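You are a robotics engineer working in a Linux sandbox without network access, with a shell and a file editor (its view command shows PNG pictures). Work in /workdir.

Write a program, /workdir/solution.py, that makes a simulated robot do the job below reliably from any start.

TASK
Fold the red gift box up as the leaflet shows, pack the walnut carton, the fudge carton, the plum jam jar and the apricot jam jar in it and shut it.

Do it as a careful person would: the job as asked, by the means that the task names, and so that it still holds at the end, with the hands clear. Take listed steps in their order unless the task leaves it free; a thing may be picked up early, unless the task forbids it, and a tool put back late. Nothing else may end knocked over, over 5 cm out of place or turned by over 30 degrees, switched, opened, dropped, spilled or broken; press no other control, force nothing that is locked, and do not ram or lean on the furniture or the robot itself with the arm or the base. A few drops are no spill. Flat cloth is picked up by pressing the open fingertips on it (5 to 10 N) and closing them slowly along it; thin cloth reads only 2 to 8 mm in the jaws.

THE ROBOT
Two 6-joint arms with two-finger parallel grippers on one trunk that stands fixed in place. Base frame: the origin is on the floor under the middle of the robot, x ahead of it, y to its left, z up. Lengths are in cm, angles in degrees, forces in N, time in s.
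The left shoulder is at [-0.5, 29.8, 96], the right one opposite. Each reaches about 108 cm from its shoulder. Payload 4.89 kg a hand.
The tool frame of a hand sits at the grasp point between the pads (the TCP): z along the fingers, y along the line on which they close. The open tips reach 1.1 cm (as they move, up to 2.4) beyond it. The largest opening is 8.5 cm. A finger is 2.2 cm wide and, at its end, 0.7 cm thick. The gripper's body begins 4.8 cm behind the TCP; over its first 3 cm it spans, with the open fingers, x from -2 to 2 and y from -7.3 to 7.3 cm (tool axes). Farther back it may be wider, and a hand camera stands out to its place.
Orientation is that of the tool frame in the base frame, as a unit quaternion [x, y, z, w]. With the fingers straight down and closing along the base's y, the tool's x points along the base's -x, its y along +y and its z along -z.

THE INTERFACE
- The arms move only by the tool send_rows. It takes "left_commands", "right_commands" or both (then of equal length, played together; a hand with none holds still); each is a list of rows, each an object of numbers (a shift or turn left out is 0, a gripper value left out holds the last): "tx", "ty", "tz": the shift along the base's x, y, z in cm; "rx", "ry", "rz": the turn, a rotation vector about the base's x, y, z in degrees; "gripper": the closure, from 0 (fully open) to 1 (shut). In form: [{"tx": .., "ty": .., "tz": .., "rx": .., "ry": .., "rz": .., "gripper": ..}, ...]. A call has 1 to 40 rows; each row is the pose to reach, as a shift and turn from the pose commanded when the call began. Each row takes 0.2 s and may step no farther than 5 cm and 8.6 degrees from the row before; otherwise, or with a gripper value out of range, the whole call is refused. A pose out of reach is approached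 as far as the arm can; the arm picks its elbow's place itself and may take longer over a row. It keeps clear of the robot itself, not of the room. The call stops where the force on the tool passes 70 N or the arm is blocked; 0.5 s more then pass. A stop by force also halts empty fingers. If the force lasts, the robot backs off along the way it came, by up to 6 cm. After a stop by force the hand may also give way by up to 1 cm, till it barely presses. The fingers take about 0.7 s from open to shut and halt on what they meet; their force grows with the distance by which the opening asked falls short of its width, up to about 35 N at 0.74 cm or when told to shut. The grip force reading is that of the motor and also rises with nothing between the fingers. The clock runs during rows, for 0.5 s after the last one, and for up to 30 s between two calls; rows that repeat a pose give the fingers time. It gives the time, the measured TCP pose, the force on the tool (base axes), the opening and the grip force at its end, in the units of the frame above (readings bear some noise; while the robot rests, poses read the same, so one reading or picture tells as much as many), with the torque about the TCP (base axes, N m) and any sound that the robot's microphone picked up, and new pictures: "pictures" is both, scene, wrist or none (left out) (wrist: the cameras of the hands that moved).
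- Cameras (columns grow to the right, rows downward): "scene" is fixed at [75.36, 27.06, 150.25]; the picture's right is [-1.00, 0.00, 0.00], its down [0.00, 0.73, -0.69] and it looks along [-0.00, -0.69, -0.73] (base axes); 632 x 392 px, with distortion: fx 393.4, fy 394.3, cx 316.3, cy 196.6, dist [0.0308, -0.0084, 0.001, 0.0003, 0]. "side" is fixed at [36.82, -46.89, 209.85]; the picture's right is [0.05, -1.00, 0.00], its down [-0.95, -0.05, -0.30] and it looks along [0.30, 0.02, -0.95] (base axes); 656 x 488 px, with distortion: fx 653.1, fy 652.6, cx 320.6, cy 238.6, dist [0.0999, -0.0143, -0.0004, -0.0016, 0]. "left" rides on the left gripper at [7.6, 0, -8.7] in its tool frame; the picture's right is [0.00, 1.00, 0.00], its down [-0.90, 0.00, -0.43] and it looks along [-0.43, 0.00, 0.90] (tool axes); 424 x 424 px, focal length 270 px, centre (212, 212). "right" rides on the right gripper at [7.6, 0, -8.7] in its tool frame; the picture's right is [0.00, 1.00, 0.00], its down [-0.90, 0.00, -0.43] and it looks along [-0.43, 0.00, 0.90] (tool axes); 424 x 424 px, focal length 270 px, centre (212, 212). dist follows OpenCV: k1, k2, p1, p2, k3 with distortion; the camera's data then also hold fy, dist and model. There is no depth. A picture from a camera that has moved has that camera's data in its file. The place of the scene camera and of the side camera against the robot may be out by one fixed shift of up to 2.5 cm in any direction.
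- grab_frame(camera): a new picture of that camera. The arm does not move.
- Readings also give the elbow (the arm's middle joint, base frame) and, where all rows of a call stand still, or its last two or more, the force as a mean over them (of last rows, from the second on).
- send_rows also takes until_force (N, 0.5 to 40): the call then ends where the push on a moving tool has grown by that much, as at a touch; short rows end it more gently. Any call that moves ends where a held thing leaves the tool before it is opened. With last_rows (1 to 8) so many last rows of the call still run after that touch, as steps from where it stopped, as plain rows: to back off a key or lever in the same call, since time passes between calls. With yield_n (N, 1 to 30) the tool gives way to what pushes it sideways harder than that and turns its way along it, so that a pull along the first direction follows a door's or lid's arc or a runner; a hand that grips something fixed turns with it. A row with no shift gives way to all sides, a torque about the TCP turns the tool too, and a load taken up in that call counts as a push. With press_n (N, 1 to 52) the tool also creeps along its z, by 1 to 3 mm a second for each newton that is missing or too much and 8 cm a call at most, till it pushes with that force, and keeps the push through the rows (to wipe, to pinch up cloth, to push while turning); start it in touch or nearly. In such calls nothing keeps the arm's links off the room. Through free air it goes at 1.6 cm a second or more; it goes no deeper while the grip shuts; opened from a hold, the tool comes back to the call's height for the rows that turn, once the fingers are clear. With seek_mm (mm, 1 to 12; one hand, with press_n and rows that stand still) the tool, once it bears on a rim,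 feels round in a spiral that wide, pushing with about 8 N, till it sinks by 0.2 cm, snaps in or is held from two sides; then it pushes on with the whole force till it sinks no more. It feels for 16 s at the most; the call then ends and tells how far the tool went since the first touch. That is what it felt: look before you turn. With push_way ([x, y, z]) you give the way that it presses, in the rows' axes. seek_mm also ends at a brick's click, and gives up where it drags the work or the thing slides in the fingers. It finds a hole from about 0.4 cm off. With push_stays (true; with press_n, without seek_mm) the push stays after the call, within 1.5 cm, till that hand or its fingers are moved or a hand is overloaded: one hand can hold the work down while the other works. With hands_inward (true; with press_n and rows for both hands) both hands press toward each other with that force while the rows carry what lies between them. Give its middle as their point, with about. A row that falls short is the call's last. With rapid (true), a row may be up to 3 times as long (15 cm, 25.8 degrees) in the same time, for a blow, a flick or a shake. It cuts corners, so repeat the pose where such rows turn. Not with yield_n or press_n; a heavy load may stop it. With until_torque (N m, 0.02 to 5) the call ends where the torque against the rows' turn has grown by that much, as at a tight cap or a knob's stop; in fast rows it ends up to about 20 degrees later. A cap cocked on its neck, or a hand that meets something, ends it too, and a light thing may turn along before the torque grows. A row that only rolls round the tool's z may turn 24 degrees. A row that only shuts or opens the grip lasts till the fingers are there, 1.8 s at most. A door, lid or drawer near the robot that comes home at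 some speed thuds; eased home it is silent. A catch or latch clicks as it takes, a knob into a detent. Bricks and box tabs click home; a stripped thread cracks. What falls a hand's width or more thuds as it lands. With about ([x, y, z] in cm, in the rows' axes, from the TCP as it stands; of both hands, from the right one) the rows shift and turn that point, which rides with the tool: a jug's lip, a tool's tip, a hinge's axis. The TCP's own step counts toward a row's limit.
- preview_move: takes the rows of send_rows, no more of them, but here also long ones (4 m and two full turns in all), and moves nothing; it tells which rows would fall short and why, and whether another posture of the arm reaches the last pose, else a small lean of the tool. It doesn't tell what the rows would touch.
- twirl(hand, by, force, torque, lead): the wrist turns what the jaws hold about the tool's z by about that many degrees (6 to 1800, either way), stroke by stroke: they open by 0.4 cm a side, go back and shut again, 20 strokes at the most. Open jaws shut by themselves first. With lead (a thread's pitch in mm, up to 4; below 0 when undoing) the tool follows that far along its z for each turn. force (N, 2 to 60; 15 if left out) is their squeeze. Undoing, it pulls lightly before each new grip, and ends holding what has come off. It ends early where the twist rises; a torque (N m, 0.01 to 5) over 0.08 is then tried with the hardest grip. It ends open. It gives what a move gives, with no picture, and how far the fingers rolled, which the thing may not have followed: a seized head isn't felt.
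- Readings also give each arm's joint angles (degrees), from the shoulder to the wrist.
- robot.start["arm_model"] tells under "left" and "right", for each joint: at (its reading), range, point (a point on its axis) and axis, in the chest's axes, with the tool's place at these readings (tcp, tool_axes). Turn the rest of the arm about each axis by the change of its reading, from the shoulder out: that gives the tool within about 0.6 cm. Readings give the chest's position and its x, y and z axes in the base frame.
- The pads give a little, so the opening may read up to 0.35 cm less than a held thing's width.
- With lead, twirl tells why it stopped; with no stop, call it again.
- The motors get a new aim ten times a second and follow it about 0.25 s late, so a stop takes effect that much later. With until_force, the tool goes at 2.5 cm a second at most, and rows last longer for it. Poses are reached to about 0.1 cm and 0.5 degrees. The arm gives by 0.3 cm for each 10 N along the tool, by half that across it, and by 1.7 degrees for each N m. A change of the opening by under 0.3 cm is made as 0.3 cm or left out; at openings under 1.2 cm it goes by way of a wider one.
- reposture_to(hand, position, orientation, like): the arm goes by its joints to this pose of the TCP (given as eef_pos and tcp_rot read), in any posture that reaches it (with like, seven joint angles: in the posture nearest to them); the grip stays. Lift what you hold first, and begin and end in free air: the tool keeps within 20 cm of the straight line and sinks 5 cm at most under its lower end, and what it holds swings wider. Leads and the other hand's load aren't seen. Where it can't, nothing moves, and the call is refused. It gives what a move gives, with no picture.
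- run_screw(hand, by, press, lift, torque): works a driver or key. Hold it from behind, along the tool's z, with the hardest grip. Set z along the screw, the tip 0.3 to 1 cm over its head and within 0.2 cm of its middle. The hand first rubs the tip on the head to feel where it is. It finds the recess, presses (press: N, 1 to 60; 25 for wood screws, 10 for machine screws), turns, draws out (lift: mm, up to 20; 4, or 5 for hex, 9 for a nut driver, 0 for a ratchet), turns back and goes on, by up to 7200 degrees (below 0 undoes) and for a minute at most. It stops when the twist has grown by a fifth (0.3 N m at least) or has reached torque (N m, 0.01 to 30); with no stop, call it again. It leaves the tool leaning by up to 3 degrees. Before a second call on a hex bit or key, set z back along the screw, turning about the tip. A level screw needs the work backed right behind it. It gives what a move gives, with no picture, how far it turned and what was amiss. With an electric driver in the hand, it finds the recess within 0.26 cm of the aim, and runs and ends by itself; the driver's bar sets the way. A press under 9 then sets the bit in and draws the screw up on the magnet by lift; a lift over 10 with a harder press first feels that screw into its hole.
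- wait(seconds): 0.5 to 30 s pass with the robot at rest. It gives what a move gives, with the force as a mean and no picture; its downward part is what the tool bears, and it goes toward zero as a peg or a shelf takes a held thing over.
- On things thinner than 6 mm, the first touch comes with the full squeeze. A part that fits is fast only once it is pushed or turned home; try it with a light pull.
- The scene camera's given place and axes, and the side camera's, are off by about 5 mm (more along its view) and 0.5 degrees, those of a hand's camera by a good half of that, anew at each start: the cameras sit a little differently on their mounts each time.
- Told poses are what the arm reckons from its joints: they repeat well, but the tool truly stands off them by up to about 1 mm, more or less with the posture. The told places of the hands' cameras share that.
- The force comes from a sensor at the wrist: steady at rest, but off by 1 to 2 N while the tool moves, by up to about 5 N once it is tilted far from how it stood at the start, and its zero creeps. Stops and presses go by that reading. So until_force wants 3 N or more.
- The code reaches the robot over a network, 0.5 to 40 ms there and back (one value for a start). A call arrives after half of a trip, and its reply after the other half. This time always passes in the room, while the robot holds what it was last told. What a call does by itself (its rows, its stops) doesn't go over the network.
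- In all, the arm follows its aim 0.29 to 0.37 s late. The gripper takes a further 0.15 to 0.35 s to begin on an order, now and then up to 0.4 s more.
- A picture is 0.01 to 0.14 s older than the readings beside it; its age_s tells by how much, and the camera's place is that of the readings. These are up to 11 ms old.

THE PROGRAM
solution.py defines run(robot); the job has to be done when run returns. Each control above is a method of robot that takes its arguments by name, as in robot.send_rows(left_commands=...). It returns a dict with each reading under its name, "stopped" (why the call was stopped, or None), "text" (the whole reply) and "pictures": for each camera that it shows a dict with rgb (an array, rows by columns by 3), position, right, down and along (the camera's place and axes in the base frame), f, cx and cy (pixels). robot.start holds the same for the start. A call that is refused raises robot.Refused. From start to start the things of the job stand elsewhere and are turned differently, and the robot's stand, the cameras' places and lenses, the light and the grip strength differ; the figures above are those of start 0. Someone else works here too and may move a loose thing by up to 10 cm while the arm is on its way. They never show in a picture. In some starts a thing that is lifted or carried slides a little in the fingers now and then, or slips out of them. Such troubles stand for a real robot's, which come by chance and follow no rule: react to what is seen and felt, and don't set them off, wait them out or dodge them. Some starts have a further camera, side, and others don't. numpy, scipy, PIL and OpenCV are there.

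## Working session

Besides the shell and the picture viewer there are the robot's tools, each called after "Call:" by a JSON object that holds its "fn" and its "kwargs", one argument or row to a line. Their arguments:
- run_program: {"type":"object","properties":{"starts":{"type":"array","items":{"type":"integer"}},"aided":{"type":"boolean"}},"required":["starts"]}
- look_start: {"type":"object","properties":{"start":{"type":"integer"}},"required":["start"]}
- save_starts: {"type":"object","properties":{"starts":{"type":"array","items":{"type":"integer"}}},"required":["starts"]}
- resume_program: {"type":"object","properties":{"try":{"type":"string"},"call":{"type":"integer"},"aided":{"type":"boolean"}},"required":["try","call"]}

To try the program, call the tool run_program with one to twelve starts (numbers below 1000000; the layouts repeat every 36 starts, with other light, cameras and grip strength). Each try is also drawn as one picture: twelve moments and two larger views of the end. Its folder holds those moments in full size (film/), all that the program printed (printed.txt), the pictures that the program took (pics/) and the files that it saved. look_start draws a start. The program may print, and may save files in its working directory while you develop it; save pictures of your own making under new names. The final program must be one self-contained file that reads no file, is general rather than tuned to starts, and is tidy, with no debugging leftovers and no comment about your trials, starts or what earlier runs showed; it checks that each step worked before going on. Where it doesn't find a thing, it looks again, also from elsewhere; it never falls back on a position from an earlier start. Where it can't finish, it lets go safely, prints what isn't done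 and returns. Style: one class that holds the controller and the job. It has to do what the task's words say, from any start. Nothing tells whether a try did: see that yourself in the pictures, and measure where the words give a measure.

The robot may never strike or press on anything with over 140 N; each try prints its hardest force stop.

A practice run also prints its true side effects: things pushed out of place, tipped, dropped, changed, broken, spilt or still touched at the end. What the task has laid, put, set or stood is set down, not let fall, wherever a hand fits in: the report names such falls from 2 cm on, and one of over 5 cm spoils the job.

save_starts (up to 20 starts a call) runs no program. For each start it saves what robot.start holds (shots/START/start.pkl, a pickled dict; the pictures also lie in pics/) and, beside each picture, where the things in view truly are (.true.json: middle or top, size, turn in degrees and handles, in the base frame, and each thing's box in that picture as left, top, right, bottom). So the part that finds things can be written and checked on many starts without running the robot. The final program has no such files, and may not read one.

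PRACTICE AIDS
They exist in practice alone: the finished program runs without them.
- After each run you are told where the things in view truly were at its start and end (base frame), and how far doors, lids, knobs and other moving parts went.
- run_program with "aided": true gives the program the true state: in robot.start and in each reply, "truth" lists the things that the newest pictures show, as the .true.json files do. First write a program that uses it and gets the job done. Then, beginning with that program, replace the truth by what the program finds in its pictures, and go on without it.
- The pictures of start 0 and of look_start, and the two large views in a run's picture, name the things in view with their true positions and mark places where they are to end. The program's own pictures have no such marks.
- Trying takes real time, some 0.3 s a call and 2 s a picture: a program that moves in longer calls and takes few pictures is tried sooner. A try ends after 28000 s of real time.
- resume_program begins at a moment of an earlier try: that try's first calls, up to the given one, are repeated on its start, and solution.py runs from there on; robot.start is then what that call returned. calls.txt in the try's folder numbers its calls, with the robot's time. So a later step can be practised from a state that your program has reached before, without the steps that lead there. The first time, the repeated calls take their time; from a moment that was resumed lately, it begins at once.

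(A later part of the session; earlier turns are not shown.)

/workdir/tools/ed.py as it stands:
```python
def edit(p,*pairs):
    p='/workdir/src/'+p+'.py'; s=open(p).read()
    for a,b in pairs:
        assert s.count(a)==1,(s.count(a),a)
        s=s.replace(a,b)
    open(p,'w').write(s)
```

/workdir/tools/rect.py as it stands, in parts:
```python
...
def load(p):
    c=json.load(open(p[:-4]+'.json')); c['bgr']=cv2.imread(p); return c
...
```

```bash
cd /workdir; sed -n 331,640p src/d_job.py; cat src/z_debug.py; cat tools/build.py
```

```text
        outside = vec(9.8, HALF) + 5.2 * heading(outer) + HALF * heading(outer - 90)
        across = inside - outside
        slope, gap = math.degrees(math.atan2(across[1], across[0])) % 360 - 90, np.linalg.norm(across)
        if slope < 25:
            slope, gap = 25, 5.3
        elif slope > 90:
            slope, gap = 90, -across[0]
        return self.side_pose(hand, slope, inside - gap / 2 * heading(slope + 90), gap, u=0.8)

    def roll_side(self, hand):
        """Lifts a side wall from below and shuts it over its ears like a book, the rim's crease first."""
        self.inspect({f'{hand} outer wall': 40}, {hand: BLANK_EYES[hand]})
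        if self.box[f'{hand} outer wall'] < 25:
            raise RuntimeError(f'the ears have pushed the {hand} wall down')
        way = [self.side_pose(hand, 35, tips, SHUT, u=0.8) for tips in ((23, 3.8), (19.5, 3.8), (16.5, 6.3))]
        way += [self.book_pose(hand, *creases) for creases in (
            (55, 3, 17, 1.8), (75, 3, 17, 1.6), (90, 5, 17, 1.5), (91, 25, 20, 1.5), (91, 50, 20, 1.7),
            (91, 72, 22, 2.0), (91, 88, 25, 2.5), (91, 88, 32, 4.0), (91, 88, 42, 5.0), (91, 88, 52, 5.3),
            (91, 68, 82, 5.5), (91, 74, 90, 5.3), (91, 78, 96, 5.0))]
        self.travel(hand, *way[0], 18)
        self.box.update({f'{hand} outer wall': 60, f'{hand} rim': 45, f'{hand} inner wall': 50})
        self.move(hand, *way[1:], step=1.0, twist=5.0)

    def wall_pose(self, hand, u, w, lean):
        """The jaws astride a finished side wall."""
        axes = self.box_axes() @ turn(Y, -lean) @ DOWN
        return self.at(u, 9.47 * SIDE[hand], w) - TIP * axes[:, 2], axes

    def lock_side(self, hand):
        """Squeezes a side wall shut, eases the grip and presses its rim with the palm till both tabs click."""
        self.heard = ''
        for _ in range(3):
            self.move(hand, self.wall_pose(hand, 2, 2.7, 35))
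            self.grip(hand, SHUT)
            self.grip(hand, 0.85)
            for force in (15, 30, 45):
                self.press_down(hand, force)
                if self.heard.count('click') >= 2:
                    self.press_down(hand, 30, rows=35)
                    self.grip(hand, SHUT)
                    self.locked.update({name: 90.0 for name in TRAY if name.startswith(hand)})
                    self.box.update(self.locked)
                    return
            self.grip(hand, 1.6)
            self.move(hand, self.wall_pose(hand, 0, 3.0, 10))
        raise RuntimeError(f'the tabs of the {hand} wall did not click')

    def take_right_wall(self):
        position, axes = self.wall_pose(RIGHT, -1, 4.8, 20)
        self.travel(RIGHT, position + 4 * Z, axes, 3.6, 22)
        if self.move(RIGHT, (position,), until_force=6):
            raise RuntimeError('the fingers met the rim')
        self.grip(RIGHT, SHUT)
        if not 0.5 < self.gap(RIGHT) < 1.4:
            raise RuntimeError('the right wall is not between the fingers')

    def slide_tray(self, place):
        """Takes the tray by its right wall to a place and keeps hold of it."""
        self.take_right_wall()
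        self.box.update(place)
        self.move(RIGHT, self.wall_pose(RIGHT, -1, 4.8, 20), STILL, step=1.0, twist=3.0)

    def close_right_side(self):
        self.crease_blank()
        self.stand_walls_up()
        self.roll_side(RIGHT)
        self.lock_side(RIGHT)
        self.lift_off(LEFT, 20)

    def close_left_side(self):
        if self.gap(RIGHT) > 1.4:
            self.slide_tray(WORK_PLACE)
        self.roll_side(LEFT)
        self.lock_side(LEFT)
        for hand in HANDS:
            self.grip(hand, 2.1)
            self.lift_off(hand, 20)

    def make_tray(self):
        self.ensure('lock the right wall', self.close_right_side, lambda: 'right rim' in self.locked)
        self.ensure('lock the left wall', self.close_left_side, lambda: 'left rim' in self.locked)
        self.locked = dict.fromkeys(TRAY, 90.0)
        self.inspect(eyes=TRAY_EYES)

    def move_tray(self, place):
        self.slide_tray(place)
        self.grip(RIGHT, 2.6)
        self.lift_off(RIGHT, 20)
        self.inspect()

    def place_tray(self, place=TRAY_PLACE):
        self.ensure('bring the box to its place', lambda: self.move_tray(place), lambda: self.in_place(place))
        self.stand_by(LEFT)

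    # ------------------------------------------------------------ packing

    def in_box(self, name):
        """(u, v) of one of the goods."""
        return (self.box_axes().T @ (vec(*self.goods[name][:2], TABLE) - self.at(0, 0, 0)))[:2]

    def is_inside(self, name):
        u, v = self.in_box(name)
        return bool(self.locked) and abs(u) < 6 and abs(v) < 9

    def is_near_box(self, name):
        """Whether the walls or the lid leave the open hand no room at one of the goods."""
        u, v = self.in_box(name)
        return bool(self.locked) and abs(u) < 16 and abs(v) < (18 if u < 0 else 22.5)

    def is_packed(self, name):
        u, v = self.in_box(name)
        return abs(u) < 4.2 and (abs(abs(v) - CARTON_V) < 0.7 if 'carton' in name else abs(v) < 6)

    def lift_in(self, name, u, v):
        """Carries one of the goods low over the table, then over the right wall, and sets it down in the box."""
        if self.least_lean(name) > 20:
            self.put_aside(name)
        gate = self.at(-2, -24, 0)
        self.travel(RIGHT, gate + 16 * Z, self.box_axes() @ turn(Y, -20) @ DOWN, OPEN, 22)
        lean = self.pick(name, 14)
        lift = self.headroom(name, self.goods[name], gate) * Z
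        outside, axes = self.grasp_pose(name, vec(*gate[:2], self.box['yaw']), lean)
        by_wall = outside + 5.5 * self.box_axes() @ Y
        place = vec(*self.at(u, v, 0)[:2], self.box['yaw'])
        inside, _ = self.grasp_pose(name, place, lean, CARD)
        self.carry(name, (self.aims[RIGHT][0] + lift,), (outside + lift, axes), (by_wall + lift,))
        self.carry(name, (by_wall + 9 * Z,), (inside + 9 * Z,))
        if self.move(RIGHT, (inside + 1.5 * Z,), until_force=8):
            self.carry(name, (inside + 9 * Z,), (outside + 9 * Z,))
            raise RuntimeError(f'the {name} met something on the way into the box')
        self.set_down(name, inside, GOODS[name][2][1] + 0.9)
        self.goods[name] = place

    def slide_carton(self, name):
        """Slides a carton to its place by the nearer side wall, where the open hand has no room."""
        u, v = self.in_box(name)
        side, now, axes = np.sign(v), abs(v), self.box_axes() @ turn(Y, -20) @ DOWN

        def tips(outward, w):
            return self.at(u, outward * side, w) - TIP * axes[:, 2], axes, SHUT

        if now > CARTON_V:
            self.travel(RIGHT, *tips(now - 1.5, 3.4), 10)
            self.press_down(RIGHT, 5)
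            inward = self.box_axes() @ Y * side * 2.5 * (CARTON_V - now)  # the box comes along for a part of it
            self.move(RIGHT, (self.aims[RIGHT][0] + inward,), STILL, step=0.3, press_n=5, push_way=[0, 0, -1])
            self.lift_off(RIGHT, 10)
            return
        self.travel(RIGHT, *tips(now - 3.5, 6), 10)
        if self.move(RIGHT, tips(now - 3.5, 1.3), until_force=6):
            raise RuntimeError(f'there is no room behind the {name}')
        self.move(RIGHT, tips(CARTON_V - 3.1, 1.3), tips(1, 1.3), tips(1, 8), step=1.5)

    def find_packed(self, name):
        """Looks for one of the goods in the box and, if it isn't there, on the table."""
        self.move(RIGHT, (self.at(-5, 0, 16),))
        for eye in ((-7, 0, 34), (-5, 6, 32), (-5, -6, 32)):
            if self.spot(name, self.inspect(eyes={RIGHT: eye}), CARD):
                return
        self.search(name)

    def make_room(self, name):
        """Draws the box away from goods that lie against it and puts these aside."""
        self.place_tray({**TRAY_PLACE, 'y': TRAY_PLACE['y'] - math.copysign(12, self.in_box(name)[1])})
        self.put_aside(name)

    def put_in(self, name):
        self.stand_by(LEFT)
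        if not self.is_inside(name):
            if self.is_near_box(name):
                self.make_room(name)
            self.place_tray()
            left_is_taken = any(self.is_inside(other) and self.in_box(other)[1] > 0 for other in GOODS)
            self.lift_in(name, PACKED_U[name], 0 if 'jar' in name else -2.3 if left_is_taken else 2.3)
        if 'carton' in name:
            self.slide_carton(name)
        self.find_packed(name)

    def pack(self):
        for name in GOODS:
            self.ensure(f'pack the {name}', lambda: self.put_in(name), lambda: self.is_packed(name), 6)

    # ------------------------------------------------------------ shutting

    def crease_tuck(self):
        """Bends the tuck flap forward with the end of the shut fingers on its upper edge."""
        def on_edge(angle, sink=0.0):
            axes = self.box_axes() @ turn(Y, -0.24 * angle) @ DOWN
            return self.on_panel('tuck', 30.7, -3, {'tuck': angle})[0] - (TIP - sink) * axes[:, 2], axes

        now = self.box['tuck']
        position, axes = on_edge(now)
        self.travel(RIGHT, position + Z, axes, SHUT, 29)
        if not self.move(RIGHT, (position - 0.6 * Z,), until_force=3, step=0.4):
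            raise RuntimeError('the edge of the tuck flap was not felt')
        self.move(RIGHT, *[on_edge(now + a, sink) for a, sink in ((8, 0.25), (16, 0.25), (24, 0.2), (32, 0.1))], step=0.6)
        self.move(RIGHT, *[on_edge(a) for a in np.linspace(min(now + 40, 104), 104, 9)])
        self.dwell(7)
        self.move(RIGHT, on_edge(90), on_edge(75), on_edge(60), on_edge(60, -4))
        self.inspect({'tuck': 61})

    def wing_pose(self, hand, wing, lid, back=0.0):
        """The tool at a wing's front corner, slanted so that it passes under the tuck flap."""
        tips, panel = self.on_panel(f'{hand} wing', 20.0, 12.2 * SIDE[hand], {f'{hand} wing': wing, 'lid': lid})
        axes = tool_axes(-panel @ vec(*heading(33 * SIDE[hand]), 0), -SIDE[hand] * panel[:, 2])
        return tips - (TIP + back) * axes[:, 2], axes

    def start_wings(self):
        """Folds both wings in and lowers the lid by them till they are between the side walls."""
        lid = self.box['lid']
        wings = {hand: self.box[f'{hand} wing'] if lid < 10 else 76 for hand in HANDS}
        for hand in HANDS:
            self.travel(hand, *self.wing_pose(hand, wings[hand], lid, 5), 4.3, 28)
        self.play({hand: [self.wing_pose(hand, wings[hand], lid), STILL] for hand in HANDS})
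        self.play({hand: [(None, None, SHUT)] for hand in HANDS})
        if not all(0.12 < self.gap(hand) < 0.7 for hand in HANDS):
            raise RuntimeError('a wing is not between the fingers')
        self.play({hand: [self.wing_pose(hand, a, lid) for a in np.linspace(wings[hand], 96, 13)] for hand in HANDS})
        if self.play({hand: [self.wing_pose(hand, 96, a) for a in np.linspace(lid, 50, 13)] for hand in HANDS},
                     until_force=15):
            raise RuntimeError('the wings caught on the side walls')
        self.dwell(7)
        self.play({hand: [(None, None, 2.6), STILL, self.wing_pose(hand, 96, 50, 4)] for hand in HANDS})
        for hand in HANDS:
            position, axes = self.aims[hand]
            aside = self.box_axes() @ Y * SIDE[hand]
            steeper = turn(self.box_axes() @ Y, 12) @ axes
            self.move(hand, (position + 3 * aside,), (position + 9 * aside + Z, steeper), (position + 12 * aside + 12 * Z,))
        self.inspect({'lid': 26, 'left wing': 82, 'right wing': 82})

    def wings_are_in(self):
        return self.box['lid'] > 17 and all(self.box[f'{hand} wing'] > 68 for hand in HANDS)

    def lid_pose(self, lid, tuck, lean=None, gap=None):
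        """The jaws astride the lid's front crease, one tip on the lid and one on the tuck flap."""
        crease = vec(6.15, 6.55 + HALF) + 12 * heading(lid + 90)
        upper = crease - 2.5 * heading(lid + 90) + HALF * heading(lid)
        lower = crease + 3.8 * heading(lid + tuck + 90) + HALF * heading(lid + tuck)
        if lean is None:
            lean, gap = math.degrees(math.atan2(*(upper - lower)[::-1])), np.linalg.norm(upper - lower)
        forward, up = heading(lean)
        axes = self.box_axes() @ tool_axes(vec(up, 0, -forward), -vec(forward, 0, up))
        u, w = upper - gap / 2 * heading(lean)
        return self.at(u, 0, w) - tip_length(gap) * axes[:, 2], axes, gap

    def hold_tray(self):
        """Both fingertips of the left hand press on the left rim, so that the box can neither slide nor turn."""
        axes = self.box_axes() @ turn(X, -20) @ turn(Z, -90) @ DOWN
        self.travel(LEFT, self.at(-1, 13, 12) - tip_length(7) * axes[:, 2], axes, 7, 22)
        self.reach({LEFT: (self.at(-1, 10.4, 7.1) - tip_length(7) * axes[:, 2], axes)}, step=2.0)
        self.hold_down(LEFT, 40)

    def shut_lid(self):
        """Curls the tuck flap in behind the front wall and presses the lid home."""
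        self.hold_tray()
        lid = min(self.box['lid'] - 5, 50)
        self.travel(RIGHT, *self.lid_pose(lid, 60, 0, 8.4), 27)
        lower = [self.lid_pose(a, 60, 0, 8.4) for a in np.linspace(lid, 55, 26)]
        meet = [self.lid_pose(54, 60, 0, gap) for gap in np.repeat(np.linspace(8.4, 5.7, 9), 2)]
        curl = [self.lid_pose(54, a) for a in (62, 70, 80, 90, 100, 107, 113, 113)]
        enter = [self.lid_pose(*angles) for angles in ((57, 113), (60, 113), (63, 112), (66, 110))]
        press = [self.lid_pose(a, 90, 20, gap) for a, gap in ((66, 5), (67, 6), (68, 7), (75, 7), (82, 7), (90, 7))]
        for way in (lower, meet, curl, enter, press):
            if self.move(RIGHT, *way, twist=3.0, until_force=20):
                raise RuntimeError('the lid caught on the way')
        self.press_down(RIGHT, 12, rows=35)
        self.lift_off(RIGHT, 18)
        self.lift_off(LEFT, 18)
        self.inspect({'lid': 88, 'tuck': 92})

    def shut(self):
        self.place_tray()
        self.crease('tuck', 48, self.crease_tuck)
        self.ensure('fold the wings in', self.start_wings, self.wings_are_in)
        self.ensure('shut the lid', self.shut_lid, lambda: self.box['lid'] > 83)

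    # ------------------------------------------------------------ the job

    def run(self):
        steps = [
            ('finding the things', self.survey),
            ('clearing the work place', self.clear_work_place),
            ('folding the box up', self.make_tray),
            ('packing', self.pack),
            ('shutting the box', self.shut),
        ]
        for index, (_, step) in enumerate(steps):
            try:
                step()
            except (RuntimeError, self.robot.Refused) as error:
                self.let_go()
                print(f'Stopped: {error}. Not done: {", ".join(name for name, _ in steps[index:])}.')
                return
        for hand in HANDS:
            self.stand_by(hand)
        print('The gift box is folded, packed and shut.')


def run(robot):
    GiftBoxPacker(robot).run()


import pickle, sys, time, traceback
np.set_printoptions(suppress=True, precision=2, linewidth=200)
_AB = lambda n: 'lid' if n == 'lid' else ''.join(w[0] for w in n.replace('wall top', 'rim').replace('lid wing', 'wing').replace('tuck flap','tuck').split())


class Spy:
    def __init__(s, r):
        s._r = r; s.start = r.start; s.Refused = r.Refused; s.n = 0; s.t = 0; s.truth = {}; s.fresh = {}; s.f = open('log.txt', 'w')
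    def log(s, *a):
        print(f'#{s.n} {s.t:.0f}s', *a, file=s.f, flush=True)
    def peek(s, tag='', cams=('scene', 'side')):
        s.fresh = {}
        for c in cams:
            if c in s.start['pictures'] or c in HANDS or c == 'scene': s.grab_frame(camera=c)
        b = s.fresh.get('red gift box') or s.fresh.get('red gift box inside')
        s.log('PEEK', tag, (b['centre'], b['yaw'] + 90, b.get('tilt')) if b else '', *[f"{_AB(n[13:])}={t['now']:.1f}" for n, t in sorted(s.fresh.items()) if n.startswith('red') and 'now' in t])
    def __getattr__(s, n):
        def f(**k):
            o = getattr(s._r, n)(**k); s.n += 1; s.t = o.get('time', s.t)
            for t in o.get('truth', []) or []:
                s.truth[t['name']] = s.fresh[t['name']] = t
            if n in ('send_rows', 'wait'):
                ex = [l for l in o['text'].split('\n') if l.strip() and not re.match(r'(stops so far|time|left_|right_|chest|left joints|right joints|stopped)', l)]
                hs = [h for h in HANDS if h + '_commands' in k]
                opt = {a: b for a, b in k.items() if 'commands' not in a and a != 'push_way'}
                s.log('  .', opt or '', *[f"{h[0]}[{len(k[h+'_commands'])}] {vec(*o[h+'_eef_pos'])} F{vec(*o[h+'_contact_force']).round(1)} g{o[h+'_finger_gap']}" for h in hs],
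                      *[f"({h[0]}F{vec(*o[h+'_contact_force']).round(0)})" for h in HANDS if h not in hs and np.linalg.norm(o[h+'_contact_force']) > 8],
                      'STOP ' + o['stopped'][:90] if o['stopped'] else '', *['TEXT ' + l[:200] for l in ex])
            if o.get('stopped') and 'left the tool' in o['stopped']: s.log('LEFT-TOOL')
            return o
        return f


def _wrap(name):
    inner = getattr(GiftBoxPacker, name)
    def f(self, *a, **k):
        r = self.robot
        if name not in ('inspect', 'spot', 'fine_fit'):
            r.log('>', name, *[x for x in a if isinstance(x, (str, int, float))])
            r.states[r.n] = pickle.dumps({x: getattr(self, x) for x in vars(self) if x not in ('robot', 'reply', 'aims')}); pickle.dump(r.states, open('states.pkl', 'wb'))
        if name == 'inspect': r.fresh = {}
        try:
            o = inner(self, *a, **k)
        except RuntimeError as e:
            if not getattr(e, 'told', 0):
                r.log('!!', name, e); print(f'#{r.n} !!', name, *[x for x in a if isinstance(x, str)], e); e.told = 1
            raise
        if name == 'fine_fit': r.agree = o[1]; r.fit = o[0]
        if name in ('inspect', 'survey'):
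            T = {_AB(n[13:]): t['now'] for n, t in r.fresh.items() if n.startswith('red') and 'now' in t}; b = r.fresh.get('red gift box')
            r.log('SEE', f'{r.agree:.2f}', vec(*[self.box[x] for x in PLACE]), (b['centre'][:2], b['yaw'] + 90) if b else '',
                  *[f"{_AB(n)}={self.box[n]:.0f}" + (f"/{T[_AB(n)]:.0f}" if _AB(n) in T else '') for n in FLAPS if n not in self.locked and (abs(self.box[n]) > 3 or abs(T.get(_AB(n), 0)) > 3)])
            if name == 'survey': r.log('mounts', self.mounts)
        if name == 'spot':
            t = r.truth.get(a[0]); r.log('SPOT', a[0], o and self.goods[a[0]], (t['centre'], (t['yaw'] + 180) % 180 - 90, t['tilt']) if t else '')
        return o
    setattr(GiftBoxPacker, name, f)


for _n in ('survey inspect spot fine_fit search put_aside pick slide_blank lift_front_wall square_up lift_inner_wall fold_back_ear fold_front_ear '
           'crease_back_wall crease_outer_wall stand_walls_up roll_side lock_side put_in make_room move_tray lift_in slide_carton crease_tuck start_wings shut_lid let_go '
           'clear_work_place crease_blank make_tray pack shut close_right_side close_left_side').split() + list(globals().get('EXTRA', [])):
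    if hasattr(GiftBoxPacker, _n): _wrap(_n)


def run(robot):
    r = Spy(robot); r.states = {}
    g = GiftBoxPacker(r)
    if 'RESUME' in globals():
        r.n = RESUME['call']; vars(g).update(pickle.loads(RESUME['state'])); exec(RESUME['code'], {**globals(), 'g': g, 'r': r})
    else:
        g.run()
"""build.py [final] | build.py resume RUN CALL 'code'"""
import sys,pickle,py_compile
S=lambda n:open(f'/workdir/src/{n}.py').read()
src=''.join(S(n) for n in('a_head','b_motion','c_vision','d_job'))
import re,ast,builtins,symtable
init=src[src.index('def __init__'):]; init=init[:init.index('\n\n')]
known=set(re.findall(r'    def (\w+)',src))|set(re.findall(r'self\.(\w+) =',init)); used=set(re.findall(r'self\.(\w+)',src))
if used-known: sys.exit(f'UNKNOWN ATTR {used-known}')
if known-used-{'run','__init__'}: print('unused:',{k for k in known-used-{'run','__init__'} if len(re.findall(r'\b'+k+r'\b',src))<2})
def walk(t):
    yield from (x.get_name() for x in t.get_symbols() if x.is_global() and x.is_referenced())
    for c in t.get_children(): yield from walk(c)
top=symtable.symtable(src,'s','exec'); g={x.get_name() for x in top.get_symbols() if x.is_assigned() or x.is_imported() or x.is_namespace()}
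ref=set(walk(top))
if ref-g-set(dir(builtins)): sys.exit(f'UNKNOWN NAME {ref-g-set(dir(builtins))}')
if g-ref-{'run'}: print('unused globals:',g-ref-{'run'})
if sys.argv[1:2]==['resume']:
    st=pickle.load(open(f'/workdir/runs/{sys.argv[2]}/states.pkl','rb')); c=int(sys.argv[3])
    src+=f"\nRESUME={dict(call=c,state=st[max(k for k in st if k<=c)],code=sys.argv[4])!r}\n"
if sys.argv[1:2]!=['final']: src+=S('z_debug')
open('/workdir/solution.py','w').write(src); py_compile.compile('/workdir/solution.py',doraise=True)
```

```bash
cd /workdir; python3 tools/build.py resume 063_start202 26 "g.clear_work_place(); g.ensure('draw', g.slide_blank, lambda g=g: g.off_place() < 5.8, 6); g.lift_front_wall(); r.peek('end')"; echo ok
```

```text
unused: set()
ok
```

Call:
{"fn": "resume_program", "kwargs": {
  "try": "063_start202",
  "call": 26,
  "aided": true
}}

```text
start 202: the program ran to its end; ended at 166 s after 73 calls; force stops 0; side effects: none; picture: runs/070_start202/film.png
truly, at the start (base frame, cm): red gift box middle [79.2, -33.7, 74.1], turned -93.0 degrees; walnut carton middle [98.5, -11.5, 75.1], turned -66.0 degrees; red gift box inside top [79.6, -33.7, 74.3], turned -93.0 degrees; fudge carton middle [90.4, -53.7, 75.1], turned -68.0 degrees; plum jam jar middle [70.7, 1.0, 76.0], turned -127.0 degrees; apricot jam jar middle [68.3, -59.4, 76.0], turned -78.0 degrees; jar lid middle [72.5, 12.0, 75.3], turned 0.0 degrees; airlock cap middle [83.5, 8.5, 74.8], turned 0.0 degrees; airlock float middle [83.5, 15.5, 75.7], turned 0.0 degrees; sauerkraut jar middle [77.5, 27.0, 80.2], turned -90.0 degrees; red gift box left inner wall middle [80.2, -13.4, 74.1], turned to 0.0 degrees (shut 90.0, open 0.0); red gift box right front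 ear middle [69.2, -45.5, 74.1], turned to -0.0 degrees (shut 90.0, open 0.0); red gift box left front ear middle [70.5, -21.0, 74.1], turned to -0.0 degrees (shut 90.0, open 0.0); red gift box left wall top middle [80.0, -17.0, 74.1], turned to 0.0 degrees (shut 90.0, open 0.0); red gift box left outer wall middle [79.9, -20.6, 74.1], turned to 0.0 degrees (shut 90.0, open 0.0); red gift box right inner wall middle [78.1, -54.1, 74.1], turned to 0.0 degrees (shut 90.0, open 0.0)
truly, at the end (base frame, cm): red gift box middle [71.5, -23.7, 74.2], turned -101.0 degrees; walnut carton middle [65.0, -69.0, 75.1], turned -90.0 degrees; red gift box inside top [71.9, -23.8, 74.3], turned -101.0 degrees; fudge carton middle [90.4, -53.7, 75.1], turned -68.0 degrees; plum jam jar middle [74.1, -78.0, 76.0], turned -158.0 degrees; apricot jam jar middle [65.2, -78.0, 76.0], turned -79.0 degrees; red gift box left front ear middle [65.9, -10.2, 76.7], turned to 0.0 degrees (shut 90.0, open 0.0); red gift box right front ear middle [61.5, -34.3, 76.7], turned to 0.0 degrees (shut 90.0, open 0.0); red gift box right wall top middle [68.5, -40.2, 74.2], turned to -0.0 degrees (shut 90.0, open 0.0); red gift box right outer wall middle [69.1, -36.6, 74.2], turned to 0.0 degrees (shut 90.0, open 0.0); red gift box left outer wall middle [73.9, -10.8, 74.2], turned to 0.2 degrees (shut 90.0, open 0.0); red gift box left wall top middle [74.6, -7.2, 74.2], turned to 0.0 degrees (shut 90.0, open 0.0); red gift box right inner wall middle [67.8, -43.7, 74.2], turned to 0.0 degrees (shut 90.0, open 0.0); red gift box left inner wall middle [75.3, -3.7, 74.2], turned to 0.0 degrees (shut 90.0, open 0.0); red gift box right back ear middle [78.5, -37.4, 74.2], turned to 0.3 degrees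 (shut 90.0, open 0.0); red gift box front wall middle [63.6, -22.2, 76.8], turned to 54.9 degrees (shut 90.0, open 0.0)
truly, parts that move: red gift box left inner wall turns from 90 (shut) to 0 (open) degrees: 0 at the start, 0 to 0 on the way, 0 at the end; red gift box right front ear turns from 90 (shut) to 0 (open) degrees: -0 at the start, -0 to -0 on the way, 0 at the end; red gift box left front ear turns from 90 (shut) to 0 (open) degrees: -0 at the start, -0 to -0 on the way, 0 at the end; red gift box left wall top turns from 90 (shut) to 0 (open) degrees: 0 at the start, 0 to 0 on the way, 0 at the end; red gift box left outer wall turns from 90 (shut) to 0 (open) degrees: 0 at the start, 0 to 0.2 on the way, 0.2 at the end; red gift box right inner wall turns from 90 (shut) to 0 (open) degrees: 0 at the start, 0 to 0 on the way, 0 at the end; red gift box right wall top turns from 90 (shut) to 0 (open) degrees: 0 at the start, 0 to 0 on the way, -0 at the end; red gift box right outer wall turns from 90 (shut) to 0 (open) degrees: 0 at the start, 0 to 0.1 on the way, 0 at the end
```

```bash
cd /workdir; tail -32 runs/070_start202/log.txt | cut -c1-220; echo; grep -n -A16 "> lift_front_wall" runs/068_start213/log.txt | cut -c1-220 | head -40
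```

```text
#68 120s   . {'press_n': 8} r[13] [ 71.97 -22.1   75.33] F[ 2.1 -2.6  7.2] g8.6 
#69 121s   .  r[2] [ 71.77 -22.04  75.77] F[ 0.   0.6 -0.7] g8.48 
#70 122s   .  r[4] [ 71.81 -21.99  87.96] F[-0.3  0.7 -0.3] g8.48 
#71 123s   .  r[2] [ 71.82 -22.    95.98] F[0.  0.4 0.3] g8.48 
#72 125s   .  r[4] [ 71.99 -28.4  104.31] F[-0.2  1.2  0.1] g8.48 
#73 125s SEE 0.95 [ 71.38 -23.97 -10.43] ([71.3, -23.8], -10.0)
#73 125s > lift_front_wall
#74 129s   .  l[14] [ 74.91 -19.85  93.  ] F[0.8 0.  1.8] g0.0 
#75 131s   .  l[7] [ 75.02 -19.88  77.32] F[0.2 0.1 1.4] g0.0 
#76 133s   . {'press_n': 42, 'push_stays': True} l[7] [ 75.03 -19.86  76.86] F[-11.    5.6  42.2] g0.0 
#77 136s   .  r[7] [ 58.03 -17.94  88.04] F[ 0.1  0.5 -0.3] g0.0 (lF[-11.   6.  42.]) 
#78 138s   .  r[5] [ 58.03 -17.97  76.42] F[0.  0.4 0.1] g0.0 (lF[-10.   5.  42.]) 
#79 139s   .  r[2] [ 58.27 -18.    76.39] F[-0.4  0.3  0. ] g0.0 (lF[-10.   6.  42.]) 
#80 140s   .  r[2] [ 58.41 -18.02  76.36] F[-2.2  1.2 -0.4] g0.0 (lF[-10.   5.  42.]) 
#81 141s   .  r[2] [ 58.47 -18.01  76.38] F[-8.2  1.3  0.2] g0.0 (lF[-6.  4. 41.]) 
#82 142s   .  r[2] [ 58.49 -18.01  76.37] F[-10.4   1.3   2.6] g0.0 (lF[-6.  4. 40.]) 
#83 143s   .  r[2] [ 58.49 -18.01  76.37] F[-9.9  1.2  2.4] g0.0 (lF[-6.  3. 41.]) 
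#84 144s   .  r[2] [ 58.59 -18.03  76.37] F[-12.8   1.2   0.5] g0.0 (lF[-4.  3. 40.]) 
#85 149s   .  r[22] [ 66.42 -19.46  81.53] F[-3.6  1.6 -1. ] g0.0 (lF[-2.  2. 41.]) 
#86 151s   . {'seconds': 1} (lF[-1.  2. 41.]) 
#87 152s   .  r[2] [ 62.13 -18.71  81.62] F[ 0.4  0.3 -0.2] g0.0 (lF[-1.  2. 41.]) 
#88 153s   .  r[2] [ 62.18 -18.72  82.19] F[-0.3  0.3 -1.1] g0.0 (lF[-1.  2. 41.]) 
#89 154s   .  r[2] [ 62.22 -18.7   88.  ] F[ 0.5  0.2 -0.7] g0.0 (lF[-1.  2. 41.]) 
#90 155s   .  l[2] [ 75.24 -19.72  76.91] F[ 3.1 -3.6 13. ] g0.0 
#91 157s   .  l[3] [ 75.15 -19.55  87.24] F[0.2 0.4 1.3] g0.0 
#92 158s   .  l[2] [ 75.14 -19.58  95.28] F[0.4 0.1 0.9] g0.0 
#93 160s   .  r[2] [ 62.23 -18.66  96.06] F[ 0.5 -0.2 -0.3] g0.0 
#94 163s   .  l[12] [ 71.29  -8.38 102.55] F[0.  0.1 1.1] g8.48 r[12] [ 71.48 -39.82 103.1 ] F[-1.   1.  -0.3] g8.51 
#95 164s   .  l[3] [ 71.28  -8.39 102.53] F[-0.2  0.   0.9] g8.48 
#96 165s   .  l[2] [ 71.32  -8.59 103.26] F[0.4 0.3 0.6] g8.48 
#98 165s SEE 0.95 [ 71.57 -23.8  -10.52] ([71.5, -23.7], -11.0) fw=57/55
#99 165s PEEK end ([71.5, -23.7, 74.2], -11.0, 0) fw=54.9 lfe=0.0 liw=0.0 low=0.2 lr=0.0 rbe=0.3 rfe=0.0 riw=0.0 row=0.0 rr=-0.0

86:#76 124s > lift_front_wall
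87-#77 128s   .  l[14] [ 76.59 -19.12  92.92] F[-1.2 -1.5 -0.3] g4.31 
88-#78 130s   .  l[7] [ 76.65 -19.12  77.15] F[-1.7 -2.4 -0.1] g4.31 
89-#79 132s   . {'press_n': 42, 'push_stays': True} l[7] [ 76.74 -19.08  76.58] F[-7.6  1.4 41.4] g4.6 
90-#80 135s   .  r[7] [ 57.41 -20.8   88.05] F[0.5 0.5 0.1] g0.0 (lF[-7.  1. 41.]) 
91-#81 137s   .  r[5] [ 57.44 -20.85  76.46] F[ 1.3 -0.1  0.4] g0.0 (lF[-7.  1. 41.]) 
92-#82 138s   .  r[2] [ 57.68 -20.79  76.43] F[ 0.6 -0.4 -0.1] g0.0 (lF[-7.  1. 41.]) 
93-#83 139s   .  r[2] [ 57.92 -20.81  76.38] F[0.7 0.  0.2] g0.0 (lF[-7.  1. 42.]) 
94-#84 140s   .  r[2] [ 58.   -20.77  76.42] F[-2.8  0.7  0.4] g0.0 (lF[-7.  1. 42.]) 
95-#85 141s   .  r[2] [ 58.02 -20.77  76.42] F[-8.9 -1.2  2.9] g0.0 (lF[-6.  1. 41.]) 
96-#86 142s   .  r[2] [ 58.03 -20.77  76.42] F[-8.7 -1.   3. ] g0.0 (lF[-6.  1. 41.]) 
97-#87 143s   .  r[2] [ 58.04 -20.76  76.43] F[-11.6  -0.7   3.2] g0.0 (lF[-6.  1. 41.]) 
98-#88 145s   .  r[22] [ 58.62 -20.74  78.25] F[ 0.9 -0.1  0.1] g0.0 STOP stopped in row 6 (left hand): the force on the tool passed its limit at 70 N (the readings
99-#88 145s !! lift_front_wall the arm met something
100-#88 145s > let_go
101-#89 147s   .  r[1] [ 58.53 -20.71  78.27] F[ 1.3 -0.1  0.4] g1.47 
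102-#90 148s   .  r[2] [ 58.5  -20.72  78.91] F[ 0.8  0.1 -1.1] g1.47 
--
114:#102 169s > lift_front_wall
115-#103 173s   .  l[14] [ 77.11 -19.05  92.99] F[-1.6 -2.1 -0.3] g4.31 
116-#104 175s   .  l[7] [ 77.1  -19.02  77.18] F[-1.3 -2.3 -0.1] g4.31 
117-#105 176s   .  l[3] [ 77.11 -19.03  77.2 ] F[-1.6 -2.2 -0.2] g4.31 
118-#106 177s   .  l[2] [ 77.12 -19.17  77.1 ] F[-1.4 -1.8 -0.2] g4.31 
119-#107 179s   . {'press_n': 42, 'push_stays': True} l[7] [ 77.28 -19.19  76.58] F[-8.   1.1 42.1] g4.64 
120-#108 182s   .  r[8] [ 57.81 -20.7   88.09] F[ 0.9 -0.1 -0.5] g0.0 (lF[-8.  1. 42.]) 
121-#109 184s   .  r[5] [ 57.87 -20.78  76.45] F[0.8 0.2 0.1] g0.0 (lF[-8.  1. 42.]) 
122-#110 187s   .  r[13] [ 66.19 -20.53  81.72] F[ 0.3  0.1 -0.4] g0.0 (lF[-7.  1. 42.]) 
123-#111 189s   . {'seconds': 1} (lF[-7.  1. 42.]) 
124-#112 190s   .  r[2] [ 61.7  -20.64  81.66] F[0.9 0.1 0.7] g0.0 (lF[-7.  1. 42.]) 
125-#113 191s   .  r[2] [ 61.69 -20.62  82.29] F[ 0.8  0.8 -0.7] g0.0 (lF[-7.  0. 42.]) 
126-#114 192s   .  r[2] [ 61.69 -20.65  88.01] F[ 1.1  0.4 -0.7] g0.0 (lF[-7.  1. 42.]) 
127-#115 194s   .  l[2] [ 77.09 -19.12  76.62] F[-2.3 -5.7 13.5] g4.4 
128-#116 195s   .  l[3] [ 77.05 -18.93  85.29] F[-1.7 -2.  -1.1] g4.25 STOP stopped in row 3 (left hand): the held thing left the tool; the commanded pose is now the 
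129-#116 195s LEFT-TOOL
130-#117 196s   .  l[1] [ 77.09 -19.13  87.95] F[-1.6 -2.5 -0.5] g4.25 
--
135:#122 202s > lift_front_wall
136-#123 206s   .  l[12] [ 77.15 -19.14  93.01] F[-1.4 -2.1 -0.1] g4.29 
137-#124 208s   .  l[7] [ 77.19 -19.13  77.15] F[-1.2 -2.1 -0.1] g4.29 
138-#125 211s   . {'press_n': 42, 'push_stays': True} l[7] [ 77.27 -19.15  76.58] F[-6.8  0.7 42.2] g4.64 
```

```bash
cd /workdir; python3 tools/build.py resume 068_start213 76 "g.lift_front_wall(); r.peek('end')"; echo ok
```

```text
unused: set()
ok
```

Call:
{"fn": "resume_program", "kwargs": {
  "try": "068_start213",
  "call": 76,
  "aided": true
}}

```text
start 213: the program ran to its end; ended at 164 s after 26 calls; force stops 0; side effects: none; picture: runs/071_start213/film.png
truly, at the start (base frame, cm): red gift box middle [74.1, -33.9, 74.1], turned -83.0 degrees; walnut carton middle [98.5, -9.4, 75.1], turned -105.0 degrees; red gift box inside top [74.5, -33.8, 74.3], turned -83.0 degrees; fudge carton middle [89.9, -57.5, 75.1], turned -68.0 degrees; plum jam jar middle [82.8, 2.1, 76.0], turned -104.0 degrees; apricot jam jar middle [71.2, -61.0, 76.0], turned -96.0 degrees; red gift box right front ear middle [66.3, -47.2, 74.1], turned to -0.0 degrees (shut 90.0, open 0.0); jar lid middle [72.5, 12.0, 75.3], turned 0.0 degrees; red gift box front wall middle [64.7, -35.0, 74.1], turned to 0.0 degrees (shut 90.0, open 0.0); red gift box right outer wall middle [75.7, -46.9, 74.1], turned to 0.0 degrees (shut 90.0, open 0.0); red gift box right wall top middle [76.1, -50.5, 74.1], turned to 0.0 degrees (shut 90.0, open 0.0); red gift box right inner wall middle [76.6, -54.1, 74.1], turned to 0.0 degrees (shut 90.0, open 0.0); red gift box left inner wall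 middle [71.6, -13.7, 74.1], turned to 0.0 degrees (shut 90.0, open 0.0); red gift box left wall top middle [72.0, -17.2, 74.1], turned to 0.0 degrees (shut 90.0, open 0.0); red gift box left front ear middle [63.3, -22.9, 74.1], turned to -0.0 degrees (shut 90.0, open 0.0); airlock cap middle [83.5, 8.5, 74.8], turned 0.0 degrees
truly, at the end (base frame, cm): red gift box middle [72.1, -23.7, 74.1], turned -88.0 degrees; walnut carton middle [65.0, -69.0, 75.1], turned -90.0 degrees; red gift box inside top [72.5, -23.6, 74.3], turned -88.0 degrees; fudge carton middle [89.9, -57.5, 75.1], turned -68.0 degrees; plum jam jar middle [74.2, -78.1, 76.0], turned -132.0 degrees; apricot jam jar middle [65.2, -78.0, 76.0], turned -96.0 degrees; red gift box right front ear middle [64.5, -36.1, 76.7], turned to 0.0 degrees (shut 90.0, open 0.0); red gift box left front ear middle [63.8, -11.6, 76.7], turned to 0.0 degrees (shut 90.0, open 0.0); red gift box left wall top middle [71.7, -6.9, 74.2], turned to 0.0 degrees (shut 90.0, open 0.0); red gift box right wall top middle [72.6, -40.4, 74.2], turned to 0.0 degrees (shut 90.0, open 0.0); red gift box left outer wall middle [71.8, -10.5, 74.2], turned to 0.2 degrees (shut 90.0, open 0.0); red gift box right outer wall middle [72.5, -36.8, 74.2], turned to 0.1 degrees (shut 90.0, open 0.0); red gift box left inner wall middle [71.6, -3.3, 74.2], turned to 0.0 degrees (shut 90.0, open 0.0); red gift box right inner wall middle [72.7, -44.0, 74.2], turned to 0.0 degrees (shut 90.0, open 0.0); red gift box left back ear middle [81.1, -11.2, 74.2], turned to 0.1 degrees (shut 90.0, open 0.0); red gift box right back ear middle [81.8, -35.6, 74.2], turned to 0.0 degrees (shut 90.0, open 0.0)
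truly, parts that move: red gift box right front ear turns from 90 (shut) to 0 (open) degrees: -0 at the start, -0 to -0 on the way, 0 at the end; red gift box front wall turns from 90 (shut) to 0 (open) degrees: 0 at the start, 0 to 104.5 on the way, 54.2 at the end; red gift box right outer wall turns from 90 (shut) to 0 (open) degrees: 0 at the start, 0 to 0.1 on the way, 0.1 at the end; red gift box right wall top turns from 90 (shut) to 0 (open) degrees: 0 at the start, 0 to 0 on the way, 0 at the end; red gift box right inner wall turns from 90 (shut) to 0 (open) degrees: 0 at the start, 0 to 0 on the way, 0 at the end; red gift box left inner wall turns from 90 (shut) to 0 (open) degrees: 0 at the start, 0 to 0 on the way, 0 at the end; red gift box left wall top turns from 90 (shut) to 0 (open) degrees: 0 at the start, 0 to 0 on the way, 0 at the end; red gift box left front ear turns from 90 (shut) to 0 (open) degrees: -0 at the start, -0 to -0 on the way, 0 at the end
```

```bash
cd /workdir; python3 - <<'E'
import glob,json,collections
z=collections.Counter(); lay=set()
for f in glob.glob('shots/*/pics/*.true.json'):
    d=json.load(open(f)); s=int(f.split('/')[1])
    things=d if isinstance(d,list) else d.get('things',d)
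    for t in things:
        if t['name']=='red gift box': z[t['centre'][2]]+=1; lay.add(s%36)
print(z,len(lay))
E
PYTHONPATH=tools python3 -c "
from ed import edit
edit('d_job',('except (RuntimeError, self.robot.Refused) as error:','except (RuntimeError, ValueError, self.robot.Refused) as error:'))"
python3 tools/build.py final; tail -28 solution.py; grep -n -i -E "open\(|pickle|truth|debug|trial run|start [0-9]|TODO" solution.py; awk 'length>124' solution.py | wc -l; wc solution.py; python3 -m pyflakes solution.py 2>&1 | head
mkdir -p dev/src_072; cp src/*.py dev/src_072/; cp solution.py dev/final_072.py; cat tools/sum.py
```

```text
Counter({74.1: 144}) 36
unused: set()
        self.crease('tuck', 48, self.crease_tuck)
        self.ensure('fold the wings in', self.start_wings, self.wings_are_in)
        self.ensure('shut the lid', self.shut_lid, lambda: self.box['lid'] > 83)

    # ------------------------------------------------------------ the job

    def run(self):
        steps = [
            ('finding the things', self.survey),
            ('clearing the work place', self.clear_work_place),
            ('folding the box up', self.make_tray),
            ('packing', self.pack),
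            ('shutting the box', self.shut),
        ]
        for index, (_, step) in enumerate(steps):
            try:
                step()
            except (RuntimeError, ValueError, self.robot.Refused) as error:
                self.let_go()
                print(f'Stopped: {error}. Not done: {", ".join(name for name, _ in steps[index:])}.')
                return
        for hand in HANDS:
            self.stand_by(hand)
        print('The gift box is folded, packed and shut.')


def run(robot):
    GiftBoxPacker(robot).run()
1
 1224  7376 62372 solution.py
python3.13: No module named pyflakes
"""sum.py PREFIX : one short block a run"""
import sys,glob,re,collections
for d in sorted(sum([glob.glob(f'/workdir/runs/{a}*') for a in sys.argv[1:]],[])):
    try: L=open(d+'/log.txt').read().split('\n')
    except OSError: print(d,'no log'); continue
    steps=[l.split('> ')[1].split()[0] for l in L if ' > ' in l]; c=collections.Counter(steps)
    norm=dict(lift_inner_wall=2,fold_back_ear=2,fold_front_ear=2,crease_outer_wall=2,roll_side=2,put_in=4,lift_in=4,slide_carton=2)
    sees=[l for l in L if ' SEE ' in l]; ag=[float(l.split()[3]) for l in sees]
    print('==',d.split('/')[-1],L[-2].split()[:2],'last:',steps[-1:],'extra:',{k:v for k,v in c.items() if v>norm.get(k,1) and k not in('pick','put_aside')},'aside',c['put_aside'],'minagree',min(ag or [0]))
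    for l in L:
        if '!!' in l: print('   ',l[:150])
    if sees: print('   ',sees[-1][:170])
```

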